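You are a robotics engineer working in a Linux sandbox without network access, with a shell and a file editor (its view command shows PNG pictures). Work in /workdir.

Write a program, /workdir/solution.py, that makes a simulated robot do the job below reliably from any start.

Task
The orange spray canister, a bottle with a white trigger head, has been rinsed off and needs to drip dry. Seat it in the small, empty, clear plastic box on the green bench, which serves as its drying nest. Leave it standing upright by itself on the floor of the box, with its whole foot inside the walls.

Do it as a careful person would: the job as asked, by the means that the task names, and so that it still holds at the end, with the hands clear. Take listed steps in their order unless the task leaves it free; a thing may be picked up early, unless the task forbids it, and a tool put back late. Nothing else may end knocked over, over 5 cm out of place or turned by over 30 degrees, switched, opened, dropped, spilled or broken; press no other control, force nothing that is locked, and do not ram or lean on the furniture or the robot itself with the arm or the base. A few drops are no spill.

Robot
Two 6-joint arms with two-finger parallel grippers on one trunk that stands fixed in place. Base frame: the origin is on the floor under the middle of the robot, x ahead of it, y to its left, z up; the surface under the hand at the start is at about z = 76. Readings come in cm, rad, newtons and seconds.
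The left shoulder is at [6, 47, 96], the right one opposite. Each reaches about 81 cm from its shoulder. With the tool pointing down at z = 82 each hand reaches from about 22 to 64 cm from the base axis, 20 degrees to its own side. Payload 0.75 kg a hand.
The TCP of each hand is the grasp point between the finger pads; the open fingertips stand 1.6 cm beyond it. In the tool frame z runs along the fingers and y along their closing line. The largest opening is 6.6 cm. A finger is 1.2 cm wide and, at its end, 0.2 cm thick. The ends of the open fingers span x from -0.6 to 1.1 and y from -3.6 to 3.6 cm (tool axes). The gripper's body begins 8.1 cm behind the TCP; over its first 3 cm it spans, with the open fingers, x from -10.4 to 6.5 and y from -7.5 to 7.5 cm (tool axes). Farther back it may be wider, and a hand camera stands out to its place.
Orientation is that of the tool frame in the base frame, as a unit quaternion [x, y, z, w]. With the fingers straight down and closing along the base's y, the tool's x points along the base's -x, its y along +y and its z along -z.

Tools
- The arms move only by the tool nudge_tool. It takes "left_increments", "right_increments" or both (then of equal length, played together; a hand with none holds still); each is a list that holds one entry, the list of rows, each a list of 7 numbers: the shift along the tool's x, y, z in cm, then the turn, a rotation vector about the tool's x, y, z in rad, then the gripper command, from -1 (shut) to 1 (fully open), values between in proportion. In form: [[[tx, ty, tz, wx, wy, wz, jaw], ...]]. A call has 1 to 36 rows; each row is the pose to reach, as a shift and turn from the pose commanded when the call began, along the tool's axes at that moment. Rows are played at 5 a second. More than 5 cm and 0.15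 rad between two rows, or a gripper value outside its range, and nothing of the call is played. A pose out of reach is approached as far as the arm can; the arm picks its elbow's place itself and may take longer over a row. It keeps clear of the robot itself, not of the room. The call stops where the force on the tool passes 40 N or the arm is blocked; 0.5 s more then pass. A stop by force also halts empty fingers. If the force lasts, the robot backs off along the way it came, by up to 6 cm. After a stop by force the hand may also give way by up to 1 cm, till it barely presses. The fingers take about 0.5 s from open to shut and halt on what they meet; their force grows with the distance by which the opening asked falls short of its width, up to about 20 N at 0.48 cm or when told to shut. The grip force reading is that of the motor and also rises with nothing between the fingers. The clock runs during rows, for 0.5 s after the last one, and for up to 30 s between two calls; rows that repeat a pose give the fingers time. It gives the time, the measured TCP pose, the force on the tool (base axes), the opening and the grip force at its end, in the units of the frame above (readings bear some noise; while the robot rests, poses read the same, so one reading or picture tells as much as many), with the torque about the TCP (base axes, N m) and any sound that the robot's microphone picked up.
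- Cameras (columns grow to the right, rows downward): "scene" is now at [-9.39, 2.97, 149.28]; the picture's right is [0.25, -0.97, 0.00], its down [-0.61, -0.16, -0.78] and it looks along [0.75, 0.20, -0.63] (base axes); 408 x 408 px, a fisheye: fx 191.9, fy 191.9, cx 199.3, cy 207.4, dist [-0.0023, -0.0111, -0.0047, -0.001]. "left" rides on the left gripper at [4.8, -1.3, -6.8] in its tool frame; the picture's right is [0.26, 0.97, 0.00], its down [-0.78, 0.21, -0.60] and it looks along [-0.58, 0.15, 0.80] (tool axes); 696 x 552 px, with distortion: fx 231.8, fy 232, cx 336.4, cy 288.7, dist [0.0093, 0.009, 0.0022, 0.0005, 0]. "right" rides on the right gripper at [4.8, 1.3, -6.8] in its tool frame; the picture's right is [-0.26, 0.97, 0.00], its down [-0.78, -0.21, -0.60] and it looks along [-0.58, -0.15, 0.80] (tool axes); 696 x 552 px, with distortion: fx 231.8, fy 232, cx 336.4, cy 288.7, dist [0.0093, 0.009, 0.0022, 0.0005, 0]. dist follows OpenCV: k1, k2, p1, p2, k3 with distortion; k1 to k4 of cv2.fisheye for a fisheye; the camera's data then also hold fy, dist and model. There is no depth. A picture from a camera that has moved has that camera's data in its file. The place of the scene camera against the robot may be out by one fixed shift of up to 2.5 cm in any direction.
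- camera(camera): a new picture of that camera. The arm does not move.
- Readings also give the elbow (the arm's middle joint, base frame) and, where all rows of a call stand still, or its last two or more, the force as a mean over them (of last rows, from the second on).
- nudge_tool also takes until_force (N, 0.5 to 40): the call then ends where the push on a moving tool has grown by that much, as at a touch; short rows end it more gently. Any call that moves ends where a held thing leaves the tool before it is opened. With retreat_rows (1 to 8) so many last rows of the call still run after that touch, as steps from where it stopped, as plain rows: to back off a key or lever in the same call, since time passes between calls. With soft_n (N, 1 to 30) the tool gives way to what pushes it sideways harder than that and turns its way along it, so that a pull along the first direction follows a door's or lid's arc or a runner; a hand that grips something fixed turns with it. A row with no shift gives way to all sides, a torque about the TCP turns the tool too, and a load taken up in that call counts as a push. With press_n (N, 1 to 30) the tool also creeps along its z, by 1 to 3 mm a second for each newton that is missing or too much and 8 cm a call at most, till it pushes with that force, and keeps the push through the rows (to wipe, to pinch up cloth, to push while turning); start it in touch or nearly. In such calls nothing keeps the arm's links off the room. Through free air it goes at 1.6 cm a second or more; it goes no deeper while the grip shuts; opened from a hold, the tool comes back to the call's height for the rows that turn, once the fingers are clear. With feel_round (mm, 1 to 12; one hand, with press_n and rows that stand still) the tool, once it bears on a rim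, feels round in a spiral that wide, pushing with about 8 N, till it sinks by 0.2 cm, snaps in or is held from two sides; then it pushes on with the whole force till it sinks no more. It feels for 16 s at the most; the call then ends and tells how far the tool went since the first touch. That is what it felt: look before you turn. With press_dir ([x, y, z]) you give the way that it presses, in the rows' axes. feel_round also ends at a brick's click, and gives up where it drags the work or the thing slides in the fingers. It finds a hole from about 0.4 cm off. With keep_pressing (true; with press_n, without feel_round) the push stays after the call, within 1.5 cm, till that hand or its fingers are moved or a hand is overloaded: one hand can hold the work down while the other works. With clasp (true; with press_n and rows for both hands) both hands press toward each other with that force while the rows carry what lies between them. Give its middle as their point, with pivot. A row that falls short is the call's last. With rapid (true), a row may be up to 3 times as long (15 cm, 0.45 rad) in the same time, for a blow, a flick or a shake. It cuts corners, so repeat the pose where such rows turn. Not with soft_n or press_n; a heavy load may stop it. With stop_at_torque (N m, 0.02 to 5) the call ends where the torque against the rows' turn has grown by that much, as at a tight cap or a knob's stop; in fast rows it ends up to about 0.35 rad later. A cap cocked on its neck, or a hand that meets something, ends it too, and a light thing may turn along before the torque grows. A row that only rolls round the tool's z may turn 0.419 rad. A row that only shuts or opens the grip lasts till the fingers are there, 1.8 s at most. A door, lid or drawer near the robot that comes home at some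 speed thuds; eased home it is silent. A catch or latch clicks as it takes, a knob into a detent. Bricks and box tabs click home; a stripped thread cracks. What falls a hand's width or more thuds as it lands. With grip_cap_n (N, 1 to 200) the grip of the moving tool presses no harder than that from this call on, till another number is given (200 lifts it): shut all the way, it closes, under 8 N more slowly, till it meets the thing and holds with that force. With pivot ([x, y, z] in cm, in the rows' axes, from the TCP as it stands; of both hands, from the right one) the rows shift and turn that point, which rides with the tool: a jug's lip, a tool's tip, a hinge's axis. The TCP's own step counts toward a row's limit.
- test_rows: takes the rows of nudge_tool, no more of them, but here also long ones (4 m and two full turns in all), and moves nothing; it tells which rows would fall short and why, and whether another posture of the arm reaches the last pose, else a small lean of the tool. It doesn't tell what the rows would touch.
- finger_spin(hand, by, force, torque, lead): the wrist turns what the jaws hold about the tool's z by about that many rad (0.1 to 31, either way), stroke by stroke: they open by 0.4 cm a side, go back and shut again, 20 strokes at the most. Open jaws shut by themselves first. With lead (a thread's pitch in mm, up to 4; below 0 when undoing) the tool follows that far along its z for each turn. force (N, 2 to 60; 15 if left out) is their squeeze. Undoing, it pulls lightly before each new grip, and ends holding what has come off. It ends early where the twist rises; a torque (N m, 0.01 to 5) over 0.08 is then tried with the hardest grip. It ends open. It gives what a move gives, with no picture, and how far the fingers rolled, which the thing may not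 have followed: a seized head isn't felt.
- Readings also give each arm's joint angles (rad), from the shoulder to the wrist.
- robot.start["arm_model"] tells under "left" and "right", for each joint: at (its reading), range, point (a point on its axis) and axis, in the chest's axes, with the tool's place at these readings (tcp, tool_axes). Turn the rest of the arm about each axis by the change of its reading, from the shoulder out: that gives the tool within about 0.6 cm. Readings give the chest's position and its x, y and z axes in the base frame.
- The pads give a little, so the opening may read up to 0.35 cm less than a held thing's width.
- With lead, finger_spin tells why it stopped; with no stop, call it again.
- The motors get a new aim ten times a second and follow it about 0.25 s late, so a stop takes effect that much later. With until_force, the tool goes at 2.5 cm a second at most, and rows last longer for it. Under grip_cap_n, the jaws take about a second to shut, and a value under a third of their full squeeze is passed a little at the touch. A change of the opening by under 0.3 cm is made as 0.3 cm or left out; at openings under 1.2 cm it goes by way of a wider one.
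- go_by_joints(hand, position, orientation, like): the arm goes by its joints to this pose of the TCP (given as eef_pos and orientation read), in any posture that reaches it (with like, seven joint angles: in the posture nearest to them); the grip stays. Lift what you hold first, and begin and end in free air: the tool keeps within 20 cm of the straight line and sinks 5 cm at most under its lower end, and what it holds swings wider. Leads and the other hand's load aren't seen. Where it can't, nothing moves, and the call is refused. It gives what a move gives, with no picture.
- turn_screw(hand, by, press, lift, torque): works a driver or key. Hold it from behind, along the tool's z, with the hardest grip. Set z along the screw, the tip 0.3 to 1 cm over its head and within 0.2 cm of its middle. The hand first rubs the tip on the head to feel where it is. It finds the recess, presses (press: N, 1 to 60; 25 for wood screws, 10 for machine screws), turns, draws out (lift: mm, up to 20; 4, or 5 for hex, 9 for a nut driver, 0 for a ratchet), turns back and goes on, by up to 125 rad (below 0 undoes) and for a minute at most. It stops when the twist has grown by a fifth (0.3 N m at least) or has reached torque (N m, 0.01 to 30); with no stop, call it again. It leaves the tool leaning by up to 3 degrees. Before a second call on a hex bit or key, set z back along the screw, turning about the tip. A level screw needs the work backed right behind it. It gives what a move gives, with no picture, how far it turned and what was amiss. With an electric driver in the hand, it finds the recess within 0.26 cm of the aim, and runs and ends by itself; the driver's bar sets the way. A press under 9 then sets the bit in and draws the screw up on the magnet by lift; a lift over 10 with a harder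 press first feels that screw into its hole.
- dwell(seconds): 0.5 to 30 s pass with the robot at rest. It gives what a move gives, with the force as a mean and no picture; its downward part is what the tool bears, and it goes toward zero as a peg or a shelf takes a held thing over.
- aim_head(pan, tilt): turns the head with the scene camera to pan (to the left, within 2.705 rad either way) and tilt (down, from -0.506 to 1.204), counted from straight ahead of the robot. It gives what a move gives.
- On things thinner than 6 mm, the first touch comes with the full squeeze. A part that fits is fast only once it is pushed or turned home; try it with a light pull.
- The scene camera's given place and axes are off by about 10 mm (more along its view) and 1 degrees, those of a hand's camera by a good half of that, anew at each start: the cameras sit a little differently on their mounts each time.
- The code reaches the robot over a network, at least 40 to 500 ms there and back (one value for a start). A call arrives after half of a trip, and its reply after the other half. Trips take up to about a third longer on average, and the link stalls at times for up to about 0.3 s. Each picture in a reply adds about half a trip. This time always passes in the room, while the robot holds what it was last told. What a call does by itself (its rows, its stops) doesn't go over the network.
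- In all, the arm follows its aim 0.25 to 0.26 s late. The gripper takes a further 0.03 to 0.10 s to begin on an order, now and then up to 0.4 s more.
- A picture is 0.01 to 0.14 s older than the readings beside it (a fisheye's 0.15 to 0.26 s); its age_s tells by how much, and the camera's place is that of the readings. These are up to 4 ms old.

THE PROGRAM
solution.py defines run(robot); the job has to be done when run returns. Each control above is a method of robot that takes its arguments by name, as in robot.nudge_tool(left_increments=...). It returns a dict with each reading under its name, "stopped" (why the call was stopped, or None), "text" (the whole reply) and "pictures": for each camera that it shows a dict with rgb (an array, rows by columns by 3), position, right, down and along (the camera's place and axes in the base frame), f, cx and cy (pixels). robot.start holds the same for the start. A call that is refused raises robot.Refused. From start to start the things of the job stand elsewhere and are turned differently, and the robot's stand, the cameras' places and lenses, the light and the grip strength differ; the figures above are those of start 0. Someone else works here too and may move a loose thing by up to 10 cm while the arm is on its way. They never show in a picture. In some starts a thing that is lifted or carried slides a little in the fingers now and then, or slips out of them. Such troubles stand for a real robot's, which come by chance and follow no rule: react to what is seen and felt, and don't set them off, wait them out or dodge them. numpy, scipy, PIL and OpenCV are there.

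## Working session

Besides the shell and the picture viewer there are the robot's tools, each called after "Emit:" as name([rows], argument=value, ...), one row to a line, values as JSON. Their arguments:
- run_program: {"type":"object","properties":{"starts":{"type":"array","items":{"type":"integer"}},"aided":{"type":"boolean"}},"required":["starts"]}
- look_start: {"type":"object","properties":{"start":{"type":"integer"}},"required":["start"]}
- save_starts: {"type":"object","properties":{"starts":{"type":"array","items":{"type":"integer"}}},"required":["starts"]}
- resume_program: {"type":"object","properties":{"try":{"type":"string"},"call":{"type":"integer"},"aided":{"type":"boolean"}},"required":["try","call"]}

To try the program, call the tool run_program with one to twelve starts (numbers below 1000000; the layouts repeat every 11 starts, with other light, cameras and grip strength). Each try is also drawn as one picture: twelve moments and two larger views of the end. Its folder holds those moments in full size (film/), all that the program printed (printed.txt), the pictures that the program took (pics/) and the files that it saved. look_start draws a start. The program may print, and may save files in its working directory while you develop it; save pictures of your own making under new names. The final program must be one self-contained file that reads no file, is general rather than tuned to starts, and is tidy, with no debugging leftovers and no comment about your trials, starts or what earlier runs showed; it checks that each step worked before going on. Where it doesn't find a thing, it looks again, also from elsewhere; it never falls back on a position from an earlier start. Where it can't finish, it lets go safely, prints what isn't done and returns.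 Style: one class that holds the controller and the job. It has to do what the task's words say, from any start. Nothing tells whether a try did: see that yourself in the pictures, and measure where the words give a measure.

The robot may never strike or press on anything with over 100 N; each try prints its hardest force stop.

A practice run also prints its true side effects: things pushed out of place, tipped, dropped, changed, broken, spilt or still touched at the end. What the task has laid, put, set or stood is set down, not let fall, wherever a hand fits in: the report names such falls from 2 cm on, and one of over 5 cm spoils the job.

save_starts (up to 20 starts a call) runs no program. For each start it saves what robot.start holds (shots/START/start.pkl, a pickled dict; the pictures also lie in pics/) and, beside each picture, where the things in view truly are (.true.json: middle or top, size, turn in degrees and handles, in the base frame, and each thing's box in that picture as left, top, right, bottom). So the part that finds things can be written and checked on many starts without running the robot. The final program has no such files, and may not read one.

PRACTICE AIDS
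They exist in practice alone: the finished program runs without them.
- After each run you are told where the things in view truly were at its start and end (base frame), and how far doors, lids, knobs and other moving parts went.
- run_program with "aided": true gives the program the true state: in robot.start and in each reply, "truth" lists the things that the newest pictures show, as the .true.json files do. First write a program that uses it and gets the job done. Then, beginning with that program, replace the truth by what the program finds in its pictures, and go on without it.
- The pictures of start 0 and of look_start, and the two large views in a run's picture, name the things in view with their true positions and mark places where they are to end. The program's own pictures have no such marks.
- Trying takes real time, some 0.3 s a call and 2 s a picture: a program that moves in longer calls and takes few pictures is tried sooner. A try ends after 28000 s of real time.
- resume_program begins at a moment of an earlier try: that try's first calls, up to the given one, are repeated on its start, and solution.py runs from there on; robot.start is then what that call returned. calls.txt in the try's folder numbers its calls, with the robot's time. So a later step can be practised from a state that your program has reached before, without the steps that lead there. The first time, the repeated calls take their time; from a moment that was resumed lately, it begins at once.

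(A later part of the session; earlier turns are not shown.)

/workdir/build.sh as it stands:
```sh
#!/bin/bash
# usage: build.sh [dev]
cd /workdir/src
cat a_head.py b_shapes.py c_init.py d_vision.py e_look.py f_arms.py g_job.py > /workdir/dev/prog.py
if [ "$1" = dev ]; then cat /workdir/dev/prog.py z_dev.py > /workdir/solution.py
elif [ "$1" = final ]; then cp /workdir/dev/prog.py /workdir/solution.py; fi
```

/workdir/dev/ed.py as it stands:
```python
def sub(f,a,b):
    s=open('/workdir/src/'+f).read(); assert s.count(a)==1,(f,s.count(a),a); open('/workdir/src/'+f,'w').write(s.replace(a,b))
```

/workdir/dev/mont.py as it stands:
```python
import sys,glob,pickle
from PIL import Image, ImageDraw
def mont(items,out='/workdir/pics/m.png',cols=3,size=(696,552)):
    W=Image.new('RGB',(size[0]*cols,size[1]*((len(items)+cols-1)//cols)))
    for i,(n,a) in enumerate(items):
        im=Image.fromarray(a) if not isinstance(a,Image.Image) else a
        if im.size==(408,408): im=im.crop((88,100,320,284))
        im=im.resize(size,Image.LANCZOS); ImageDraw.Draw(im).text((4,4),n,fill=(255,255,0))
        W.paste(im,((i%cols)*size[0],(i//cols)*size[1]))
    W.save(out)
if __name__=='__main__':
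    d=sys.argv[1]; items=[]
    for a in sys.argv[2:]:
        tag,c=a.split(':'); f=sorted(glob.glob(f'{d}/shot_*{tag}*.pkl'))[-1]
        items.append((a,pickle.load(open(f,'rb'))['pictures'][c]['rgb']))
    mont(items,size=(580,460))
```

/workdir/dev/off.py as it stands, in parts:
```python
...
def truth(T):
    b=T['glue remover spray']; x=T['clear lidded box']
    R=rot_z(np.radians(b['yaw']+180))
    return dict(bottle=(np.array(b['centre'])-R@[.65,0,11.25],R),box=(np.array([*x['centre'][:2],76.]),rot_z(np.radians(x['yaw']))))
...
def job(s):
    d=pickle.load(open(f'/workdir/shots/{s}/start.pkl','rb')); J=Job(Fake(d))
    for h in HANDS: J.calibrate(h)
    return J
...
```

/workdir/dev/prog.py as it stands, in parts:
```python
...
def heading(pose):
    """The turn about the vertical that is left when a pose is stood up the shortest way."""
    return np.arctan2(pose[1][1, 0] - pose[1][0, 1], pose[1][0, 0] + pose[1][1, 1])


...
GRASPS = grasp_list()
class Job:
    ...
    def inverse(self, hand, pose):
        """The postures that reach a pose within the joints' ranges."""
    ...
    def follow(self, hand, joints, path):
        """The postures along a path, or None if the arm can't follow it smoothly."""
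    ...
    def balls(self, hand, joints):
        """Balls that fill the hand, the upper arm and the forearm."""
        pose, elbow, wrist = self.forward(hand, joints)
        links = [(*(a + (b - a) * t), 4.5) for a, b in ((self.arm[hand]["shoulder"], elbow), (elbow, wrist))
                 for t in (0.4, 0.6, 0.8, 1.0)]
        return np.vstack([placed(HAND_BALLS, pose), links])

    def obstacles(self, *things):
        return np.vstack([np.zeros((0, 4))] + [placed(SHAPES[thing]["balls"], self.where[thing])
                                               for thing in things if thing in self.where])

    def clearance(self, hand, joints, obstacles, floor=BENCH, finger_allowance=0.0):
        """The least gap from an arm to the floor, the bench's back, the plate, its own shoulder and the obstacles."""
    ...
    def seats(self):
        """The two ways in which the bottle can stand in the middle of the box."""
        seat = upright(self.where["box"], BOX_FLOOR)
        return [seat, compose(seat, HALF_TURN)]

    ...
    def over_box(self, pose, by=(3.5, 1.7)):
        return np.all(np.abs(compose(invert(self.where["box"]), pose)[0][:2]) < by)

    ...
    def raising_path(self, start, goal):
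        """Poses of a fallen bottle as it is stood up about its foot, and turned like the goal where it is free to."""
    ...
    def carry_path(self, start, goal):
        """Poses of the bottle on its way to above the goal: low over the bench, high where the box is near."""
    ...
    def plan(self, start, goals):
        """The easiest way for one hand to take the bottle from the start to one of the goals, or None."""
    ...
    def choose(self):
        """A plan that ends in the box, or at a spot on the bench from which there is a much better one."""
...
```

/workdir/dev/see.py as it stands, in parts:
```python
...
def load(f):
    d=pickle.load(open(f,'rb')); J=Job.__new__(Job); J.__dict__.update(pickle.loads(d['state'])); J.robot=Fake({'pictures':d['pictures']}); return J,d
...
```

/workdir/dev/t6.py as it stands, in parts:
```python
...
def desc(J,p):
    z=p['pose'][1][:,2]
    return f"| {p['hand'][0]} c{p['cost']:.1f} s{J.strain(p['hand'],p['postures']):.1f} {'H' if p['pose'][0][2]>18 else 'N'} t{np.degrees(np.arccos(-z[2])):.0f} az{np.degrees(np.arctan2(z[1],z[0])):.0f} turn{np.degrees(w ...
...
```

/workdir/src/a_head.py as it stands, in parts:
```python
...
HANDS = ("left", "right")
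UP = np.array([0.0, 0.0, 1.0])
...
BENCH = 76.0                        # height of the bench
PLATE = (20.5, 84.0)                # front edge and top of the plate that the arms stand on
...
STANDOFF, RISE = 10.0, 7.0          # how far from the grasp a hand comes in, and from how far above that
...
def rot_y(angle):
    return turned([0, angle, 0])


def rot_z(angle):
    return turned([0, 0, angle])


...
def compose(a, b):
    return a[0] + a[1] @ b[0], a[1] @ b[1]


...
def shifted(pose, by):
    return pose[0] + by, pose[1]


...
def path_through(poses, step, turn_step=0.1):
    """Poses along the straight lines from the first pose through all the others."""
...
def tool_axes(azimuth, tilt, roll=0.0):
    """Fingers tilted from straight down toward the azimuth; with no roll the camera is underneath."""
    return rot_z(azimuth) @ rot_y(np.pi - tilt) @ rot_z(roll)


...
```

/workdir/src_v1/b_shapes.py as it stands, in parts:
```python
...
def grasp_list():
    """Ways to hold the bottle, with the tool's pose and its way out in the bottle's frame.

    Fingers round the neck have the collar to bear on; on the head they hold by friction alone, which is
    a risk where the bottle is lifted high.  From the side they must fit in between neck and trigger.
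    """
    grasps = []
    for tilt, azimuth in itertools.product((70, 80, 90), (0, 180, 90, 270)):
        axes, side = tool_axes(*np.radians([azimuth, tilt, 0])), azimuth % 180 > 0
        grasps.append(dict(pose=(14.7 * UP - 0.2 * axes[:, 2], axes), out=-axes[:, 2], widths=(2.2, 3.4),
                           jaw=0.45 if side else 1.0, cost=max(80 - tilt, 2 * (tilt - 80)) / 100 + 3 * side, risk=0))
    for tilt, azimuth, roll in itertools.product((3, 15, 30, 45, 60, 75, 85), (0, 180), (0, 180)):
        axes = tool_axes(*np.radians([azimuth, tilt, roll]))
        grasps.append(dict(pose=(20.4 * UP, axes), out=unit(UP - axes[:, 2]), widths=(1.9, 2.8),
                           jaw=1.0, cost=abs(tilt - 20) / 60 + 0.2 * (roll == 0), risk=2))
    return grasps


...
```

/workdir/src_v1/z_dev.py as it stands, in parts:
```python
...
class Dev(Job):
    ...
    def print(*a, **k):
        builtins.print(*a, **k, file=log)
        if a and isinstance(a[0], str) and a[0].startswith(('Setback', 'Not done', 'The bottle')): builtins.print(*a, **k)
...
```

View /workdir/pics/m.png

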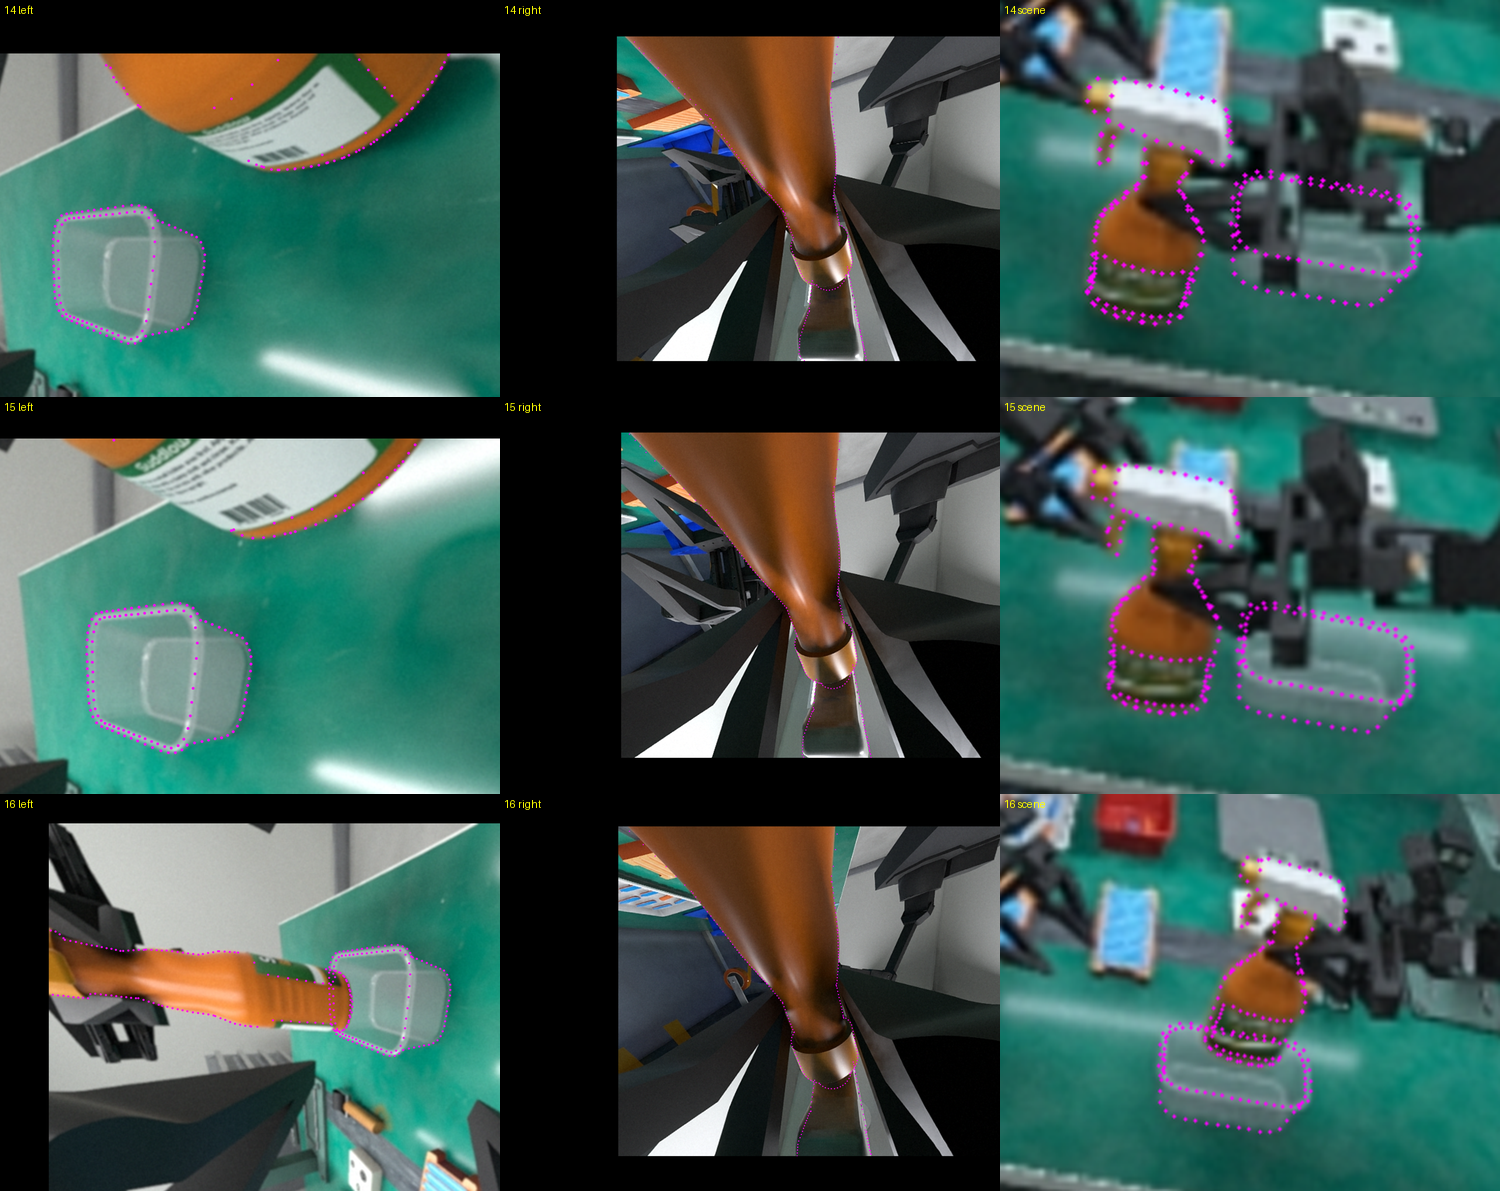

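```bash
cd /workdir/dev; cat t6.py; cat > t12.py <<'E'
from off import *
from t6 import desc
import prog
for s in (4,8,10,1,3):
    J=job(s); J.where=truth({t['name']:t for t in json.load(open(f'../shots/{s}/pics/000_scene.true.json'))['things']}); box=J.where['box']
    J.front=min(box[0][0]-2,J.where['bottle'][0][0])
    print('layout',s,J.where['bottle'][0],np.degrees(heading(J.where['bottle'])))
    G=list(prog.GRASPS)
    for n in range(12):
        prog.GRASPS[:]=[G[n]]
        p=J.plan(J.where['bottle'],J.seats())
        if p:
            Q=p['postures']; a=J.arm[p['hand']]
            print('   direct',desc(J,p),'wrist',np.abs(Q[:,4]).min().round(2),'room',np.minimum(Q-a['range'][:,0],a['range'][:,1]-Q).min(0),'elb',(Q[:,2]-a['bend']).min().round(2))
    prog.GRASPS[:]=G[:12]
    try:
        p=J.choose(); print('  neck only',desc(J,p)); Q=p['postures']; a=J.arm[p['hand']]; print('    wrist',np.abs(Q[:,4]).min().round(2),'room',np.minimum(Q-a['range'][:,0],a['range'][:,1]-Q).min(0))
        if not J.over_box(p['goal']): print('     then',desc(J,J.plan(p['goal'],J.seats())))
    except RuntimeError as e: print(e)
    prog.GRASPS[:]=G
    p=J.choose(); print('  all',desc(J,p))
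E
python3 t12.py
```

```text
from off import *
def desc(J,p):
    z=p['pose'][1][:,2]
    return f"| {p['hand'][0]} c{p['cost']:.1f} s{J.strain(p['hand'],p['postures']):.1f} {'H' if p['pose'][0][2]>18 else 'N'} t{np.degrees(np.arccos(-z[2])):.0f} az{np.degrees(np.arctan2(z[1],z[0])):.0f} turn{np.degrees(wrap(heading(p['goal'])-heading(p['start']))):.0f} to{p['goal'][0][:2].round()} cl{min(J.clearance(p['hand'],q,J.obstacles('box')) for q in p['postures']):.1f} "
if __name__=='__main__':
 for s in range(11):
  J=job(s)
  J.where=truth({t['name']:t for t in json.load(open(f'../shots/{s}/pics/000_scene.true.json'))['things']})
  out=f'{s} '; t=time.time(); J.front=min(J.where['box'][0][0]-2,J.where['bottle'][0][0])
  for k in range(2):
    p=J.choose(); out+=desc(J,p)
    if k==0: w=J.route(p['hand'],p['postures'][0]); out+=f"R{len(w) if w else '-'} {time.time()-t:.1f}s"
    if J.over_box(p['goal']): break
    J.where['bottle']=p['goal']
  print(out)
layout 4 [38.7  25.62 75.95] -40.00000000000002
   direct | l c3.6 s0.3 N t70 az90 turn-50 to[33.  0.] cl4.0  wrist 1.24 room [1.45 0.54 1.27 1.68 0.32 0.63] elb 1.27
   direct | l c4.1 s0.9 N t80 az90 turn-50 to[33.  0.] cl2.2  wrist 1.34 room [1.43 0.48 1.29 1.52 0.25 0.56] elb 1.31
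  neck only | l c3.6 s0.3 N t70 az90 turn-50 to[33.  0.] cl4.0 
    wrist 1.24 room [1.45 0.54 1.27 1.68 0.32 0.63]
  all | l c0.5 s0.0 H t15 az0 turn-50 to[39. 26.] cl17.4 
layout 8 [29.93 32.38 75.95] -131.99999999999997
   direct | l c2.4 s2.1 N t70 az0 turn42 to[33.  0.] cl5.0  wrist 0.72 room [2.25 0.72 0.93 1.09 0.12 0.41] elb 1.47
  neck only | l c0.7 s0.4 N t70 az180 turn-48 to[33. 19.] cl3.6 
    wrist 1.13 room [1.43 0.9  0.74 1.43 0.31 0.42]
     then | l c0.6 s0.2 N t80 az180 turn-90 to[33.  0.] cl1.9 
  all | l c0.3 s0.0 H t15 az180 turn42 to[33. 19.] cl12.8 
layout 10 [36.07 28.37 75.95] -35.00000000000002
   direct | l c4.1 s0.7 N t70 az90 turn-55 to[33.  0.] cl4.0  wrist 1.23 room [1.45 0.55 1.18 1.68 0.27 0.56] elb 1.28
   direct | l c4.6 s1.3 N t80 az90 turn-55 to[33.  0.] cl2.2  wrist 1.34 room [1.43 0.48 1.19 1.52 0.2  0.49] elb 1.32
  neck only | l c4.1 s0.7 N t70 az90 turn-55 to[33.  0.] cl4.0 
    wrist 1.23 room [1.45 0.55 1.18 1.68 0.27 0.56]
  all | l c0.5 s0.0 H t15 az0 turn-55 to[36. 28.] cl15.9 
layout 1 [39.87  6.78 75.95] -36.000000000000014
   direct | l c4.7 s2.0 N t70 az0 turn-54 to[ 38. -10.] cl5.0  wrist 0.28 room [1.92 0.49 0.67 1.42 1.04 1.68] elb 1.16
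   direct | r c7.4 s2.9 N t70 az90 turn-54 to[ 38. -10.] cl4.6  wrist 0.18 room [1.58 0.61 1.03 1.29 0.57 1.99] elb 1.43
   direct | l c2.6 s0.0 N t80 az0 turn-54 to[ 38. -10.] cl3.4  wrist 0.56 room [1.89 0.44 0.61 1.79 0.77 2.03] elb 1.23
   direct | r c4.9 s0.4 N t80 az90 turn-54 to[ 38. -10.] cl3.1  wrist 0.45 room [1.55 0.56 0.96 1.43 0.44 2.18] elb 1.51
  neck only | l c0.2 s0.0 N t80 az0 turn-54 to[36.  7.] cl3.5 
    wrist 0.82 room [1.89 0.71 0.61 1.68 0.58 2.44]
     then | r c0.4 s0.0 N t80 az180 turn0 to[ 38. -10.] cl2.6 
  all | l c0.2 s0.0 N t80 az0 turn-54 to[36.  7.] cl3.5 
layout 3 [34.62 16.32 75.95] 64.0
   direct | r c10.0 s3.2 N t70 az0 turn26 to[ 43. -15.] cl5.0  wrist 0.15 room [1.89 0.45 1.11 1.29 0.57 2.  ] elb 1.16
   direct | l c13.8 s3.0 N t70 az180 turn26 to[ 43. -15.] cl5.0  wrist 0.67 room [2.19 0.23 0.8  1.49 0.53 0.66] elb 0.63
   direct | r c7.4 s0.7 N t80 az0 turn26 to[ 43. -15.] cl3.4  wrist 0.42 room [1.89 0.41 1.09 1.43 0.44 2.18] elb 1.22
   direct | l c12.9 s2.2 N t80 az180 turn26 to[ 43. -15.] cl3.4  wrist 0.71 room [2.2  0.21 0.91 1.17 0.45 0.56] elb 0.75
   direct | l c13.4 s2.5 N t90 az180 turn26 to[ 43. -15.] cl1.8  wrist 0.79 room [2.21 0.15 0.94 0.95 0.37 0.48] elb 0.78
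  neck only | l c0.1 s0.0 N t80 az180 turn26 to[35.  0.] cl7.5 
    wrist 0.95 room [2.3  0.64 0.94 0.94 0.45 0.44]
     then | r c0.0 s0.0 N t80 az0 turn0 to[ 43. -15.] cl3.2 
  all | l c0.1 s0.0 N t80 az180 turn26 to[35.  0.] cl7.5 
```

```bash
cd /workdir/dev; python3 - <<'E'
from ed import sub
sub('b_shapes.py','''    for tilt, azimuth in itertools.product((70, 80, 90), (0, 180, 90, 270)):
        axes, side = tool_axes(*np.radians([azimuth, tilt, 0])), azimuth % 180 > 0
        grasps.append(dict(pose=(14.7 * UP - 0.2 * axes[:, 2], axes), out=-axes[:, 2], widths=(2.2, 3.4),
                           jaw=0.45 if side else 1.0, cost=max(80 - tilt, 2 * (tilt - 80)) / 100 + 3 * side, risk=0))
''','''    sides = {0: 0, 180: 0, 25: 0.2, -25: 0.2, 50: 0.7, -50: 0.7, 90: 3, -90: 3}
    for tilt, (azimuth, cost) in itertools.product((70, 80, 90), sides.items()):
        axes = tool_axes(*np.radians([azimuth, tilt, 0]))
        grasps.append(dict(pose=(14.7 * UP - 0.2 * axes[:, 2], axes), out=-axes[:, 2], widths=(2.2, 3.4), risk=0,
                           jaw=0.45 if 30 < abs(azimuth) < 180 else 1.0,
                           cost=cost + max(80 - tilt, 2 * (tilt - 80)) / 100))
''')
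sub('b_shapes.py','cost=abs(tilt - 20) / 60 + 0.2 * (roll == 0), risk=2','cost=1.5 + abs(tilt - 20) / 60 + 0.2 * (roll == 0), risk=2')
E
cd ..; ./build.sh dev; cd dev; export OMP_NUM_THREADS=1 OPENBLAS_NUM_THREADS=1; python3 t6.py; sed -i 's/Pool(8)/Pool(2)/' t10.py; time python3 t10.py
```

```text
0 | l c0.4 s0.0 N t70 az-25 turn-26 to[33. -5.] cl4.7 R3 0.3s
1 | l c0.2 s0.0 N t80 az0 turn-54 to[36.  7.] cl3.5 R2 7.5s| r c0.4 s0.0 N t80 az180 turn0 to[ 38. -10.] cl2.6 
2 | l c1.3 s0.9 N t70 az180 turn52 to[33.  0.] cl5.0 R2 0.3s
3 | l c0.1 s0.0 N t80 az180 turn26 to[35.  0.] cl7.5 R3 10.1s| r c0.0 s0.0 N t80 az0 turn0 to[ 43. -15.] cl3.2 
4 | l c0.4 s0.0 N t80 az-25 turn-50 to[33.  0.] cl3.1 R1 0.2s
5 | l c0.0 s0.0 N t80 az0 turn-5 to[33.  0.] cl2.0 R1 0.2s
6 | l c0.1 s0.0 N t70 az180 turn0 to[33. -5.] cl5.0 R3 0.2s
7 | l c1.5 s1.1 N t70 az180 turn-67 to[33. -5.] cl2.7 R2 0.2s
8 | l c0.7 s0.4 N t70 az180 turn-48 to[33. 19.] cl3.6 R2 7.1s| l c0.6 s0.2 N t80 az180 turn-90 to[33.  0.] cl1.9 
9 | l c0.9 s0.5 N t80 az180 turn-96 to[33. -5.] cl2.1 R3 0.2s
10 | l c0.5 s0.0 N t70 az-25 turn-55 to[33.  0.] cl4.3 R1 0.2s
3 d0 n0 r-0.2 | r c3.5 s1.5 H t3 az180 turn12 to[ 43. -15.] cl3.3 
1 d1 n0 r0.4 NONE
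3 d0 n1 r-0.2 | r c3.5 s1.5 H t3 az0 turn10 to[ 43. -15.] cl3.4 
3 d1 n1 r-0.2 NONE
2 d0 n0 r0.0 | r c12.0 s8.0 H t3 az180 turn-1 to[ 25. -15.] cl3.4 
2 d1 n0 r0.3 | l c11.2 s7.1 H t3 az180 turn-16 to[33. 19.] cl3.0 
1 d0 n1 r-0.1 | r c3.4 s1.4 H t3 az0 turn8 to[ 38. -10.] cl3.4 
3 d1 n1 r0.4 NONE
2 d0 n0 r0.4 NONE
1 d1 n0 r-0.2 NONE
3 d0 n1 r-0.3 | r c3.5 s1.5 H t3 az0 turn15 to[ 43. -15.] cl3.1 
0 d1 n1 r-0.0 NONE
3 [45. 25.] u171 | l c4.3 s0.7 N t90 az-90 turn99 to[35.  0.] cl0.7 
1 [43. 15.] u-51 NONE
1 [43. -0.] u31 NONE
2 [29. 28.] u-99 NONE
2 [37. 22.] u-45 | l c11.1 s7.8 N t90 az90 turn-45 to[37. 22.] cl0.7 
1 [34. 29.] u-37 | l c6.1 s2.7 N t90 az90 turn-53 to[36.  7.] cl0.7 
2 [ 36. -13.] u7 NONE
0 [34. 22.] u-8 NONE
0 [35. 12.] u-21 NONE
2 [41. 34.] u15 NONE
2 [37. 10.] u4 NONE
1 [39. 18.] u-119 | l c4.4 s1.3 N t80 az90 turn-16 to[36.  7.] cl0.7 
0 [33. 26.] u-152 NONE
1 [33. 16.] u-126 NONE
0 [33. 20.] u-129 NONE
2 [34. 26.] u37 NONE
0 [40. 33.] u136 NONE
0 [31. 20.] u5 NONE
1 [32. 19.] u11 NONE
1 [31. 13.] u92 | l c3.9 s0.4 N t70 az90 turn-92 to[36.  7.] cl0.8 
1 [39. 12.] u28 NONE
1 [43. 14.] u-73 NONE
3 [44. 24.] u116 | l c4.3 s0.6 N t70 az90 turn-116 to[35.  0.] cl0.8 
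0 [38. 31.] u-117 | l c3.2 s0.1 N t80 az90 turn27 to[33. 14.] cl0.7 
3 [51. 22.] u103 | l c3.5 s0.0 N t70 az-90 turn-103 to[35.  0.] cl0.8 
1 [43. 24.] u-144 | l c4.1 s0.7 N t90 az-90 turn54 to[36.  7.] cl0.7 
1 [33. 24.] u11 NONE
2 [30. 31.] u-105 NONE
2 [35. 31.] u-151 NONE
2 [39. 30.] u-96 | l c3.3 s0.1 N t90 az90 turn6 to[39. 30.] cl0.7 
real	1m9.916s
user	2m0.724s
sys	0m0.600s
```

```bash
cd /workdir/dev; cat > t11.py <<'E'
from off import *
import collections
def dbg(s,p,u,side):
  J=job(s); J.where=truth({t['name']:t for t in json.load(open(f'../shots/{s}/pics/000_scene.true.json'))['things']})
  b=(np.array([*p,79.3]),rot_z(np.radians(u))@rot_y(np.radians(94.5))@rot_z(np.pi/2*side)); J.where['bottle']=b
  print('case',s,p,u,side)
  for h in HANDS:
    for n,G in enumerate(GRASPS):
      held,off=G['pose'],shifted(G['pose'],G['out']*STANDOFF); ab=shifted(compose(b,off),RISE*UP)
      if ab[1][2,2]>-.5: continue
      z=held[1][:,2]; tag=f"{h[0]} {'H' if held[0][2]>18 else 'N'} t{np.degrees(np.arccos(-z[2])):.0f} az{np.degrees(np.arctan2(z[1],z[0])):.0f}"
      qs=J.inverse(h,ab); out=[]
      if not qs: print('  ',tag,'no ik'); continue
      for yaw in np.arange(8)*np.pi/4:
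       g=(np.array([*p,76.]),rot_z(yaw)); c=[b]+J.raising_path(b,g); c=path_through(c+J.carry_path(c[-1],g)+[g],2.5,.2)
       for q in qs:
        P=path_through([ab,compose(b,off),compose(b,held)],2.5)+[compose(p,held) for p in c]+[compose(g,p) for p in path_through([held,off],2.5)]
        k=next((k for k in range(1,len(P)+1) if J.follow(h,q,P[:k]) is None),None)
        if k is None:
          Q=J.follow(h,q,P); cl=[J.clearance(h,x,J.obstacles('box'),BENCH,1.2) for x in Q]; i=np.argmin(cl); B=J.balls(h,Q[i]); fl=B[:,2]-76-B[:,3]; pl=np.linalg.norm(np.maximum(B[:,[0,2]]-PLATE,0),axis=1)-B[:,3]
          out.append(f"cl{cl[i]:.1f}@{i}/{len(Q)}(f{fl.argmin()}:{fl.min():.0f} p{pl.argmin()}:{pl.min():.0f})")
        else: out.append(f's{k}/{len(P)}')
      print('  ',tag,' '.join(out))
dbg(1,(33,16),-126,1); dbg(0,(35,12),-21,1); dbg(2,(34,26),37,1); dbg(1,(43,15),-51,1)
E
python3 t11.py | cut -c1-230; python3 -c "
from off import *
J=job(0); print(J.arm['left'])"
```

```text
case 1 (33, 16) -126 1
   l N t70 az-50 s22/37 cl-3.0@7/38(f0:-1 p19:-3) cl-3.0@7/38(f0:-1 p19:-3) s28/37 s13/37 s25/37 s15/37 s18/37
   l N t70 az-90 cl-2.0@8/39(f0:1 p17:-2) s28/38 s23/38 cl-2.0@8/39(f0:1 p17:-2) s22/38 s26/38 s29/38 cl-2.0@8/39(f0:1 p17:-2)
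   l N t80 az-50 s22/38 cl-2.0@7/39(f0:0 p3:-2) cl-2.0@7/39(f0:0 p3:-2) s28/38 s12/38 s13/38 s14/38 s16/38
   l N t80 az-90 cl-0.6@7/37(f0:1 p2:-2) s8/36 s26/36 s8/36 s21/36 s8/36 cl-0.6@7/37(f0:1 p2:-2) s8/36 s21/36 s9/36 s24/36 s9/36 s26/36 s9/36 cl-0.6@7/37(f0:1 p2:-2) s8/36
   l N t90 az-50 s19/38 cl-2.0@7/39(f0:0 p3:-2) cl-2.0@7/39(f0:0 p3:-2) s28/38 s11/38 s12/38 s13/38 s15/38
   l N t90 az-90 cl-0.4@7/38(f0:1 p2:-2) s25/37 s19/37 s18/37 s21/37 s23/37 s25/37 cl-0.4@7/38(f0:1 p2:-2)
   r N t70 az-50 s13/37 s16/37 s12/37 s19/37 s12/37 cl-3.0@7/38(f0:-1 p19:-3) s11/37 s25/37 s9/37 s9/37 s10/37 s10/37 s11/37 s11/37 s13/37 s13/37
   r N t70 az-90 s12/38 s9/38 s10/38 s9/38 s10/38 s9/38 s10/38 s9/38 s13/38 s11/38 s14/38 s11/38 s15/38 s10/38 s16/38 s10/38
   r N t80 az-50 s13/38 s14/38 s13/38 s17/38 s12/38 cl-2.0@7/39(f0:0 p3:-2) s12/38 s26/38 s9/38 s9/38 s10/38 s10/38 s10/38 s10/38 s12/38 s12/38
   r N t80 az-90 s11/36 s9/36 s9/36 s8/36 s12/36 s12/36 s13/36 s13/36
   r N t90 az-50 no ik
   r N t90 az-90 s10/37 s9/37 s8/37 s8/37 s11/37 s11/37 s11/37 s12/37
case 0 (35, 12) -21 1
   l N t70 az-50 no ik
   l N t70 az-90 no ik
   l N t80 az-50 no ik
   l N t80 az-90 no ik
   l N t90 az-50 no ik
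   l N t90 az-90 no ik
   r N t70 az-50 s5/37 s5/37 s5/37 s5/37 s5/37 s5/37 s5/37 s5/37 s5/37 s5/37 s5/37 s5/37 s5/37 s5/37 s5/37 s5/37
   r N t70 az-90 no ik
   r N t80 az-50 s8/38 s8/38 s8/38 s8/38 s8/38 s8/38 s8/38 s8/38 s8/38 s8/38 s8/38 s8/38 s8/38 s8/38 s8/38 s8/38
   r N t80 az-90 no ik
   r N t90 az-50 s22/38 s11/38 s27/38 s11/38 cl-0.2@8/39(f0:-1 p22:11) s12/38 s21/38 s19/38 s10/38 s10/38 s9/38 s9/38 s11/38 s10/38 s19/38 s10/38
   r N t90 az-90 no ik
case 2 (34, 26) 37 1
   l N t70 az-50 no ik
   l N t70 az-90 s23/38 s11/38 s24/38 s11/38 cl-2.6@3/39(f0:10 p22:16) s11/38 cl-2.6@3/39(f0:10 p22:16) s12/38 s35/38 s12/38 s27/38 s12/38 s22/38 s12/38 cl-2.6@3/39(f0:10 p22:16) s11/38
   l N t80 az-50 no ik
   l N t80 az-90 s20/36 s8/36 s24/36 s8/36 cl-0.1@1/37(f0:15 p22:17) s8/36 cl-0.1@1/37(f0:15 p22:17) s8/36 s28/36 s8/36 s25/36 s9/36 s21/36 s9/36 cl-0.4@10/37(f0:4 p22:16) s8/36
   l N t90 az-50 no ik
   l N t90 az-90 s18/37 s24/37 s28/37 cl-0.1@37/38(f18:8 p18:-0) s27/37 s24/37 s21/37 s17/37
   r N t70 az-50 no ik
   r N t70 az-90 no ik
   r N t80 az-50 no ik
   r N t80 az-90 no ik
   r N t90 az-50 no ik
   r N t90 az-90 no ik
case 1 (43, 15) -51 1
   l N t70 az-50 no ik
   l N t70 az-90 no ik
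   l N t80 az-50 no ik
   l N t80 az-90 no ik
   l N t90 az-50 no ik
   l N t90 az-90 no ik
   r N t70 az-50 s18/37 s11/37 s19/37 s12/37 s12/37 s12/37 s9/37 s9/37 s9/37 s9/37 s9/37 s9/37 s10/37 s10/37 s17/37 s10/37
   r N t70 az-90 no ik
   r N t80 az-50 s18/38 s10/38 s19/38 s10/38 s15/38 s11/38 s11/38 s11/38 s10/38 s10/38 s9/38 s9/38 s16/38 s9/38 s17/38 s9/38
   r N t80 az-90 no ik
   r N t90 az-50 s17/38 s18/38 s17/38 s12/38 s10/38 s14/38 s15/38 s15/38
   r N t90 az-90 no ik
{'shoulder': array([ 5.99, 47.  , 95.99]), 'upper': np.float64(30.582859578528613), 'bend': np.float64(0.1957987043026534), 'fore': np.float64(30.004701297731305), 'tool': np.float64(19.981231817867304), 'sign': array([-1.,  1.,  1., -1.,  1., -1.]), 'range': array([[-3.05,  3.05],
       [-1.82,  1.22],
       [ 0.03,  3.11],
       [-3.05,  3.05],
       [-1.83,  2.2 ],
       [-3.05,  3.05]])}
```

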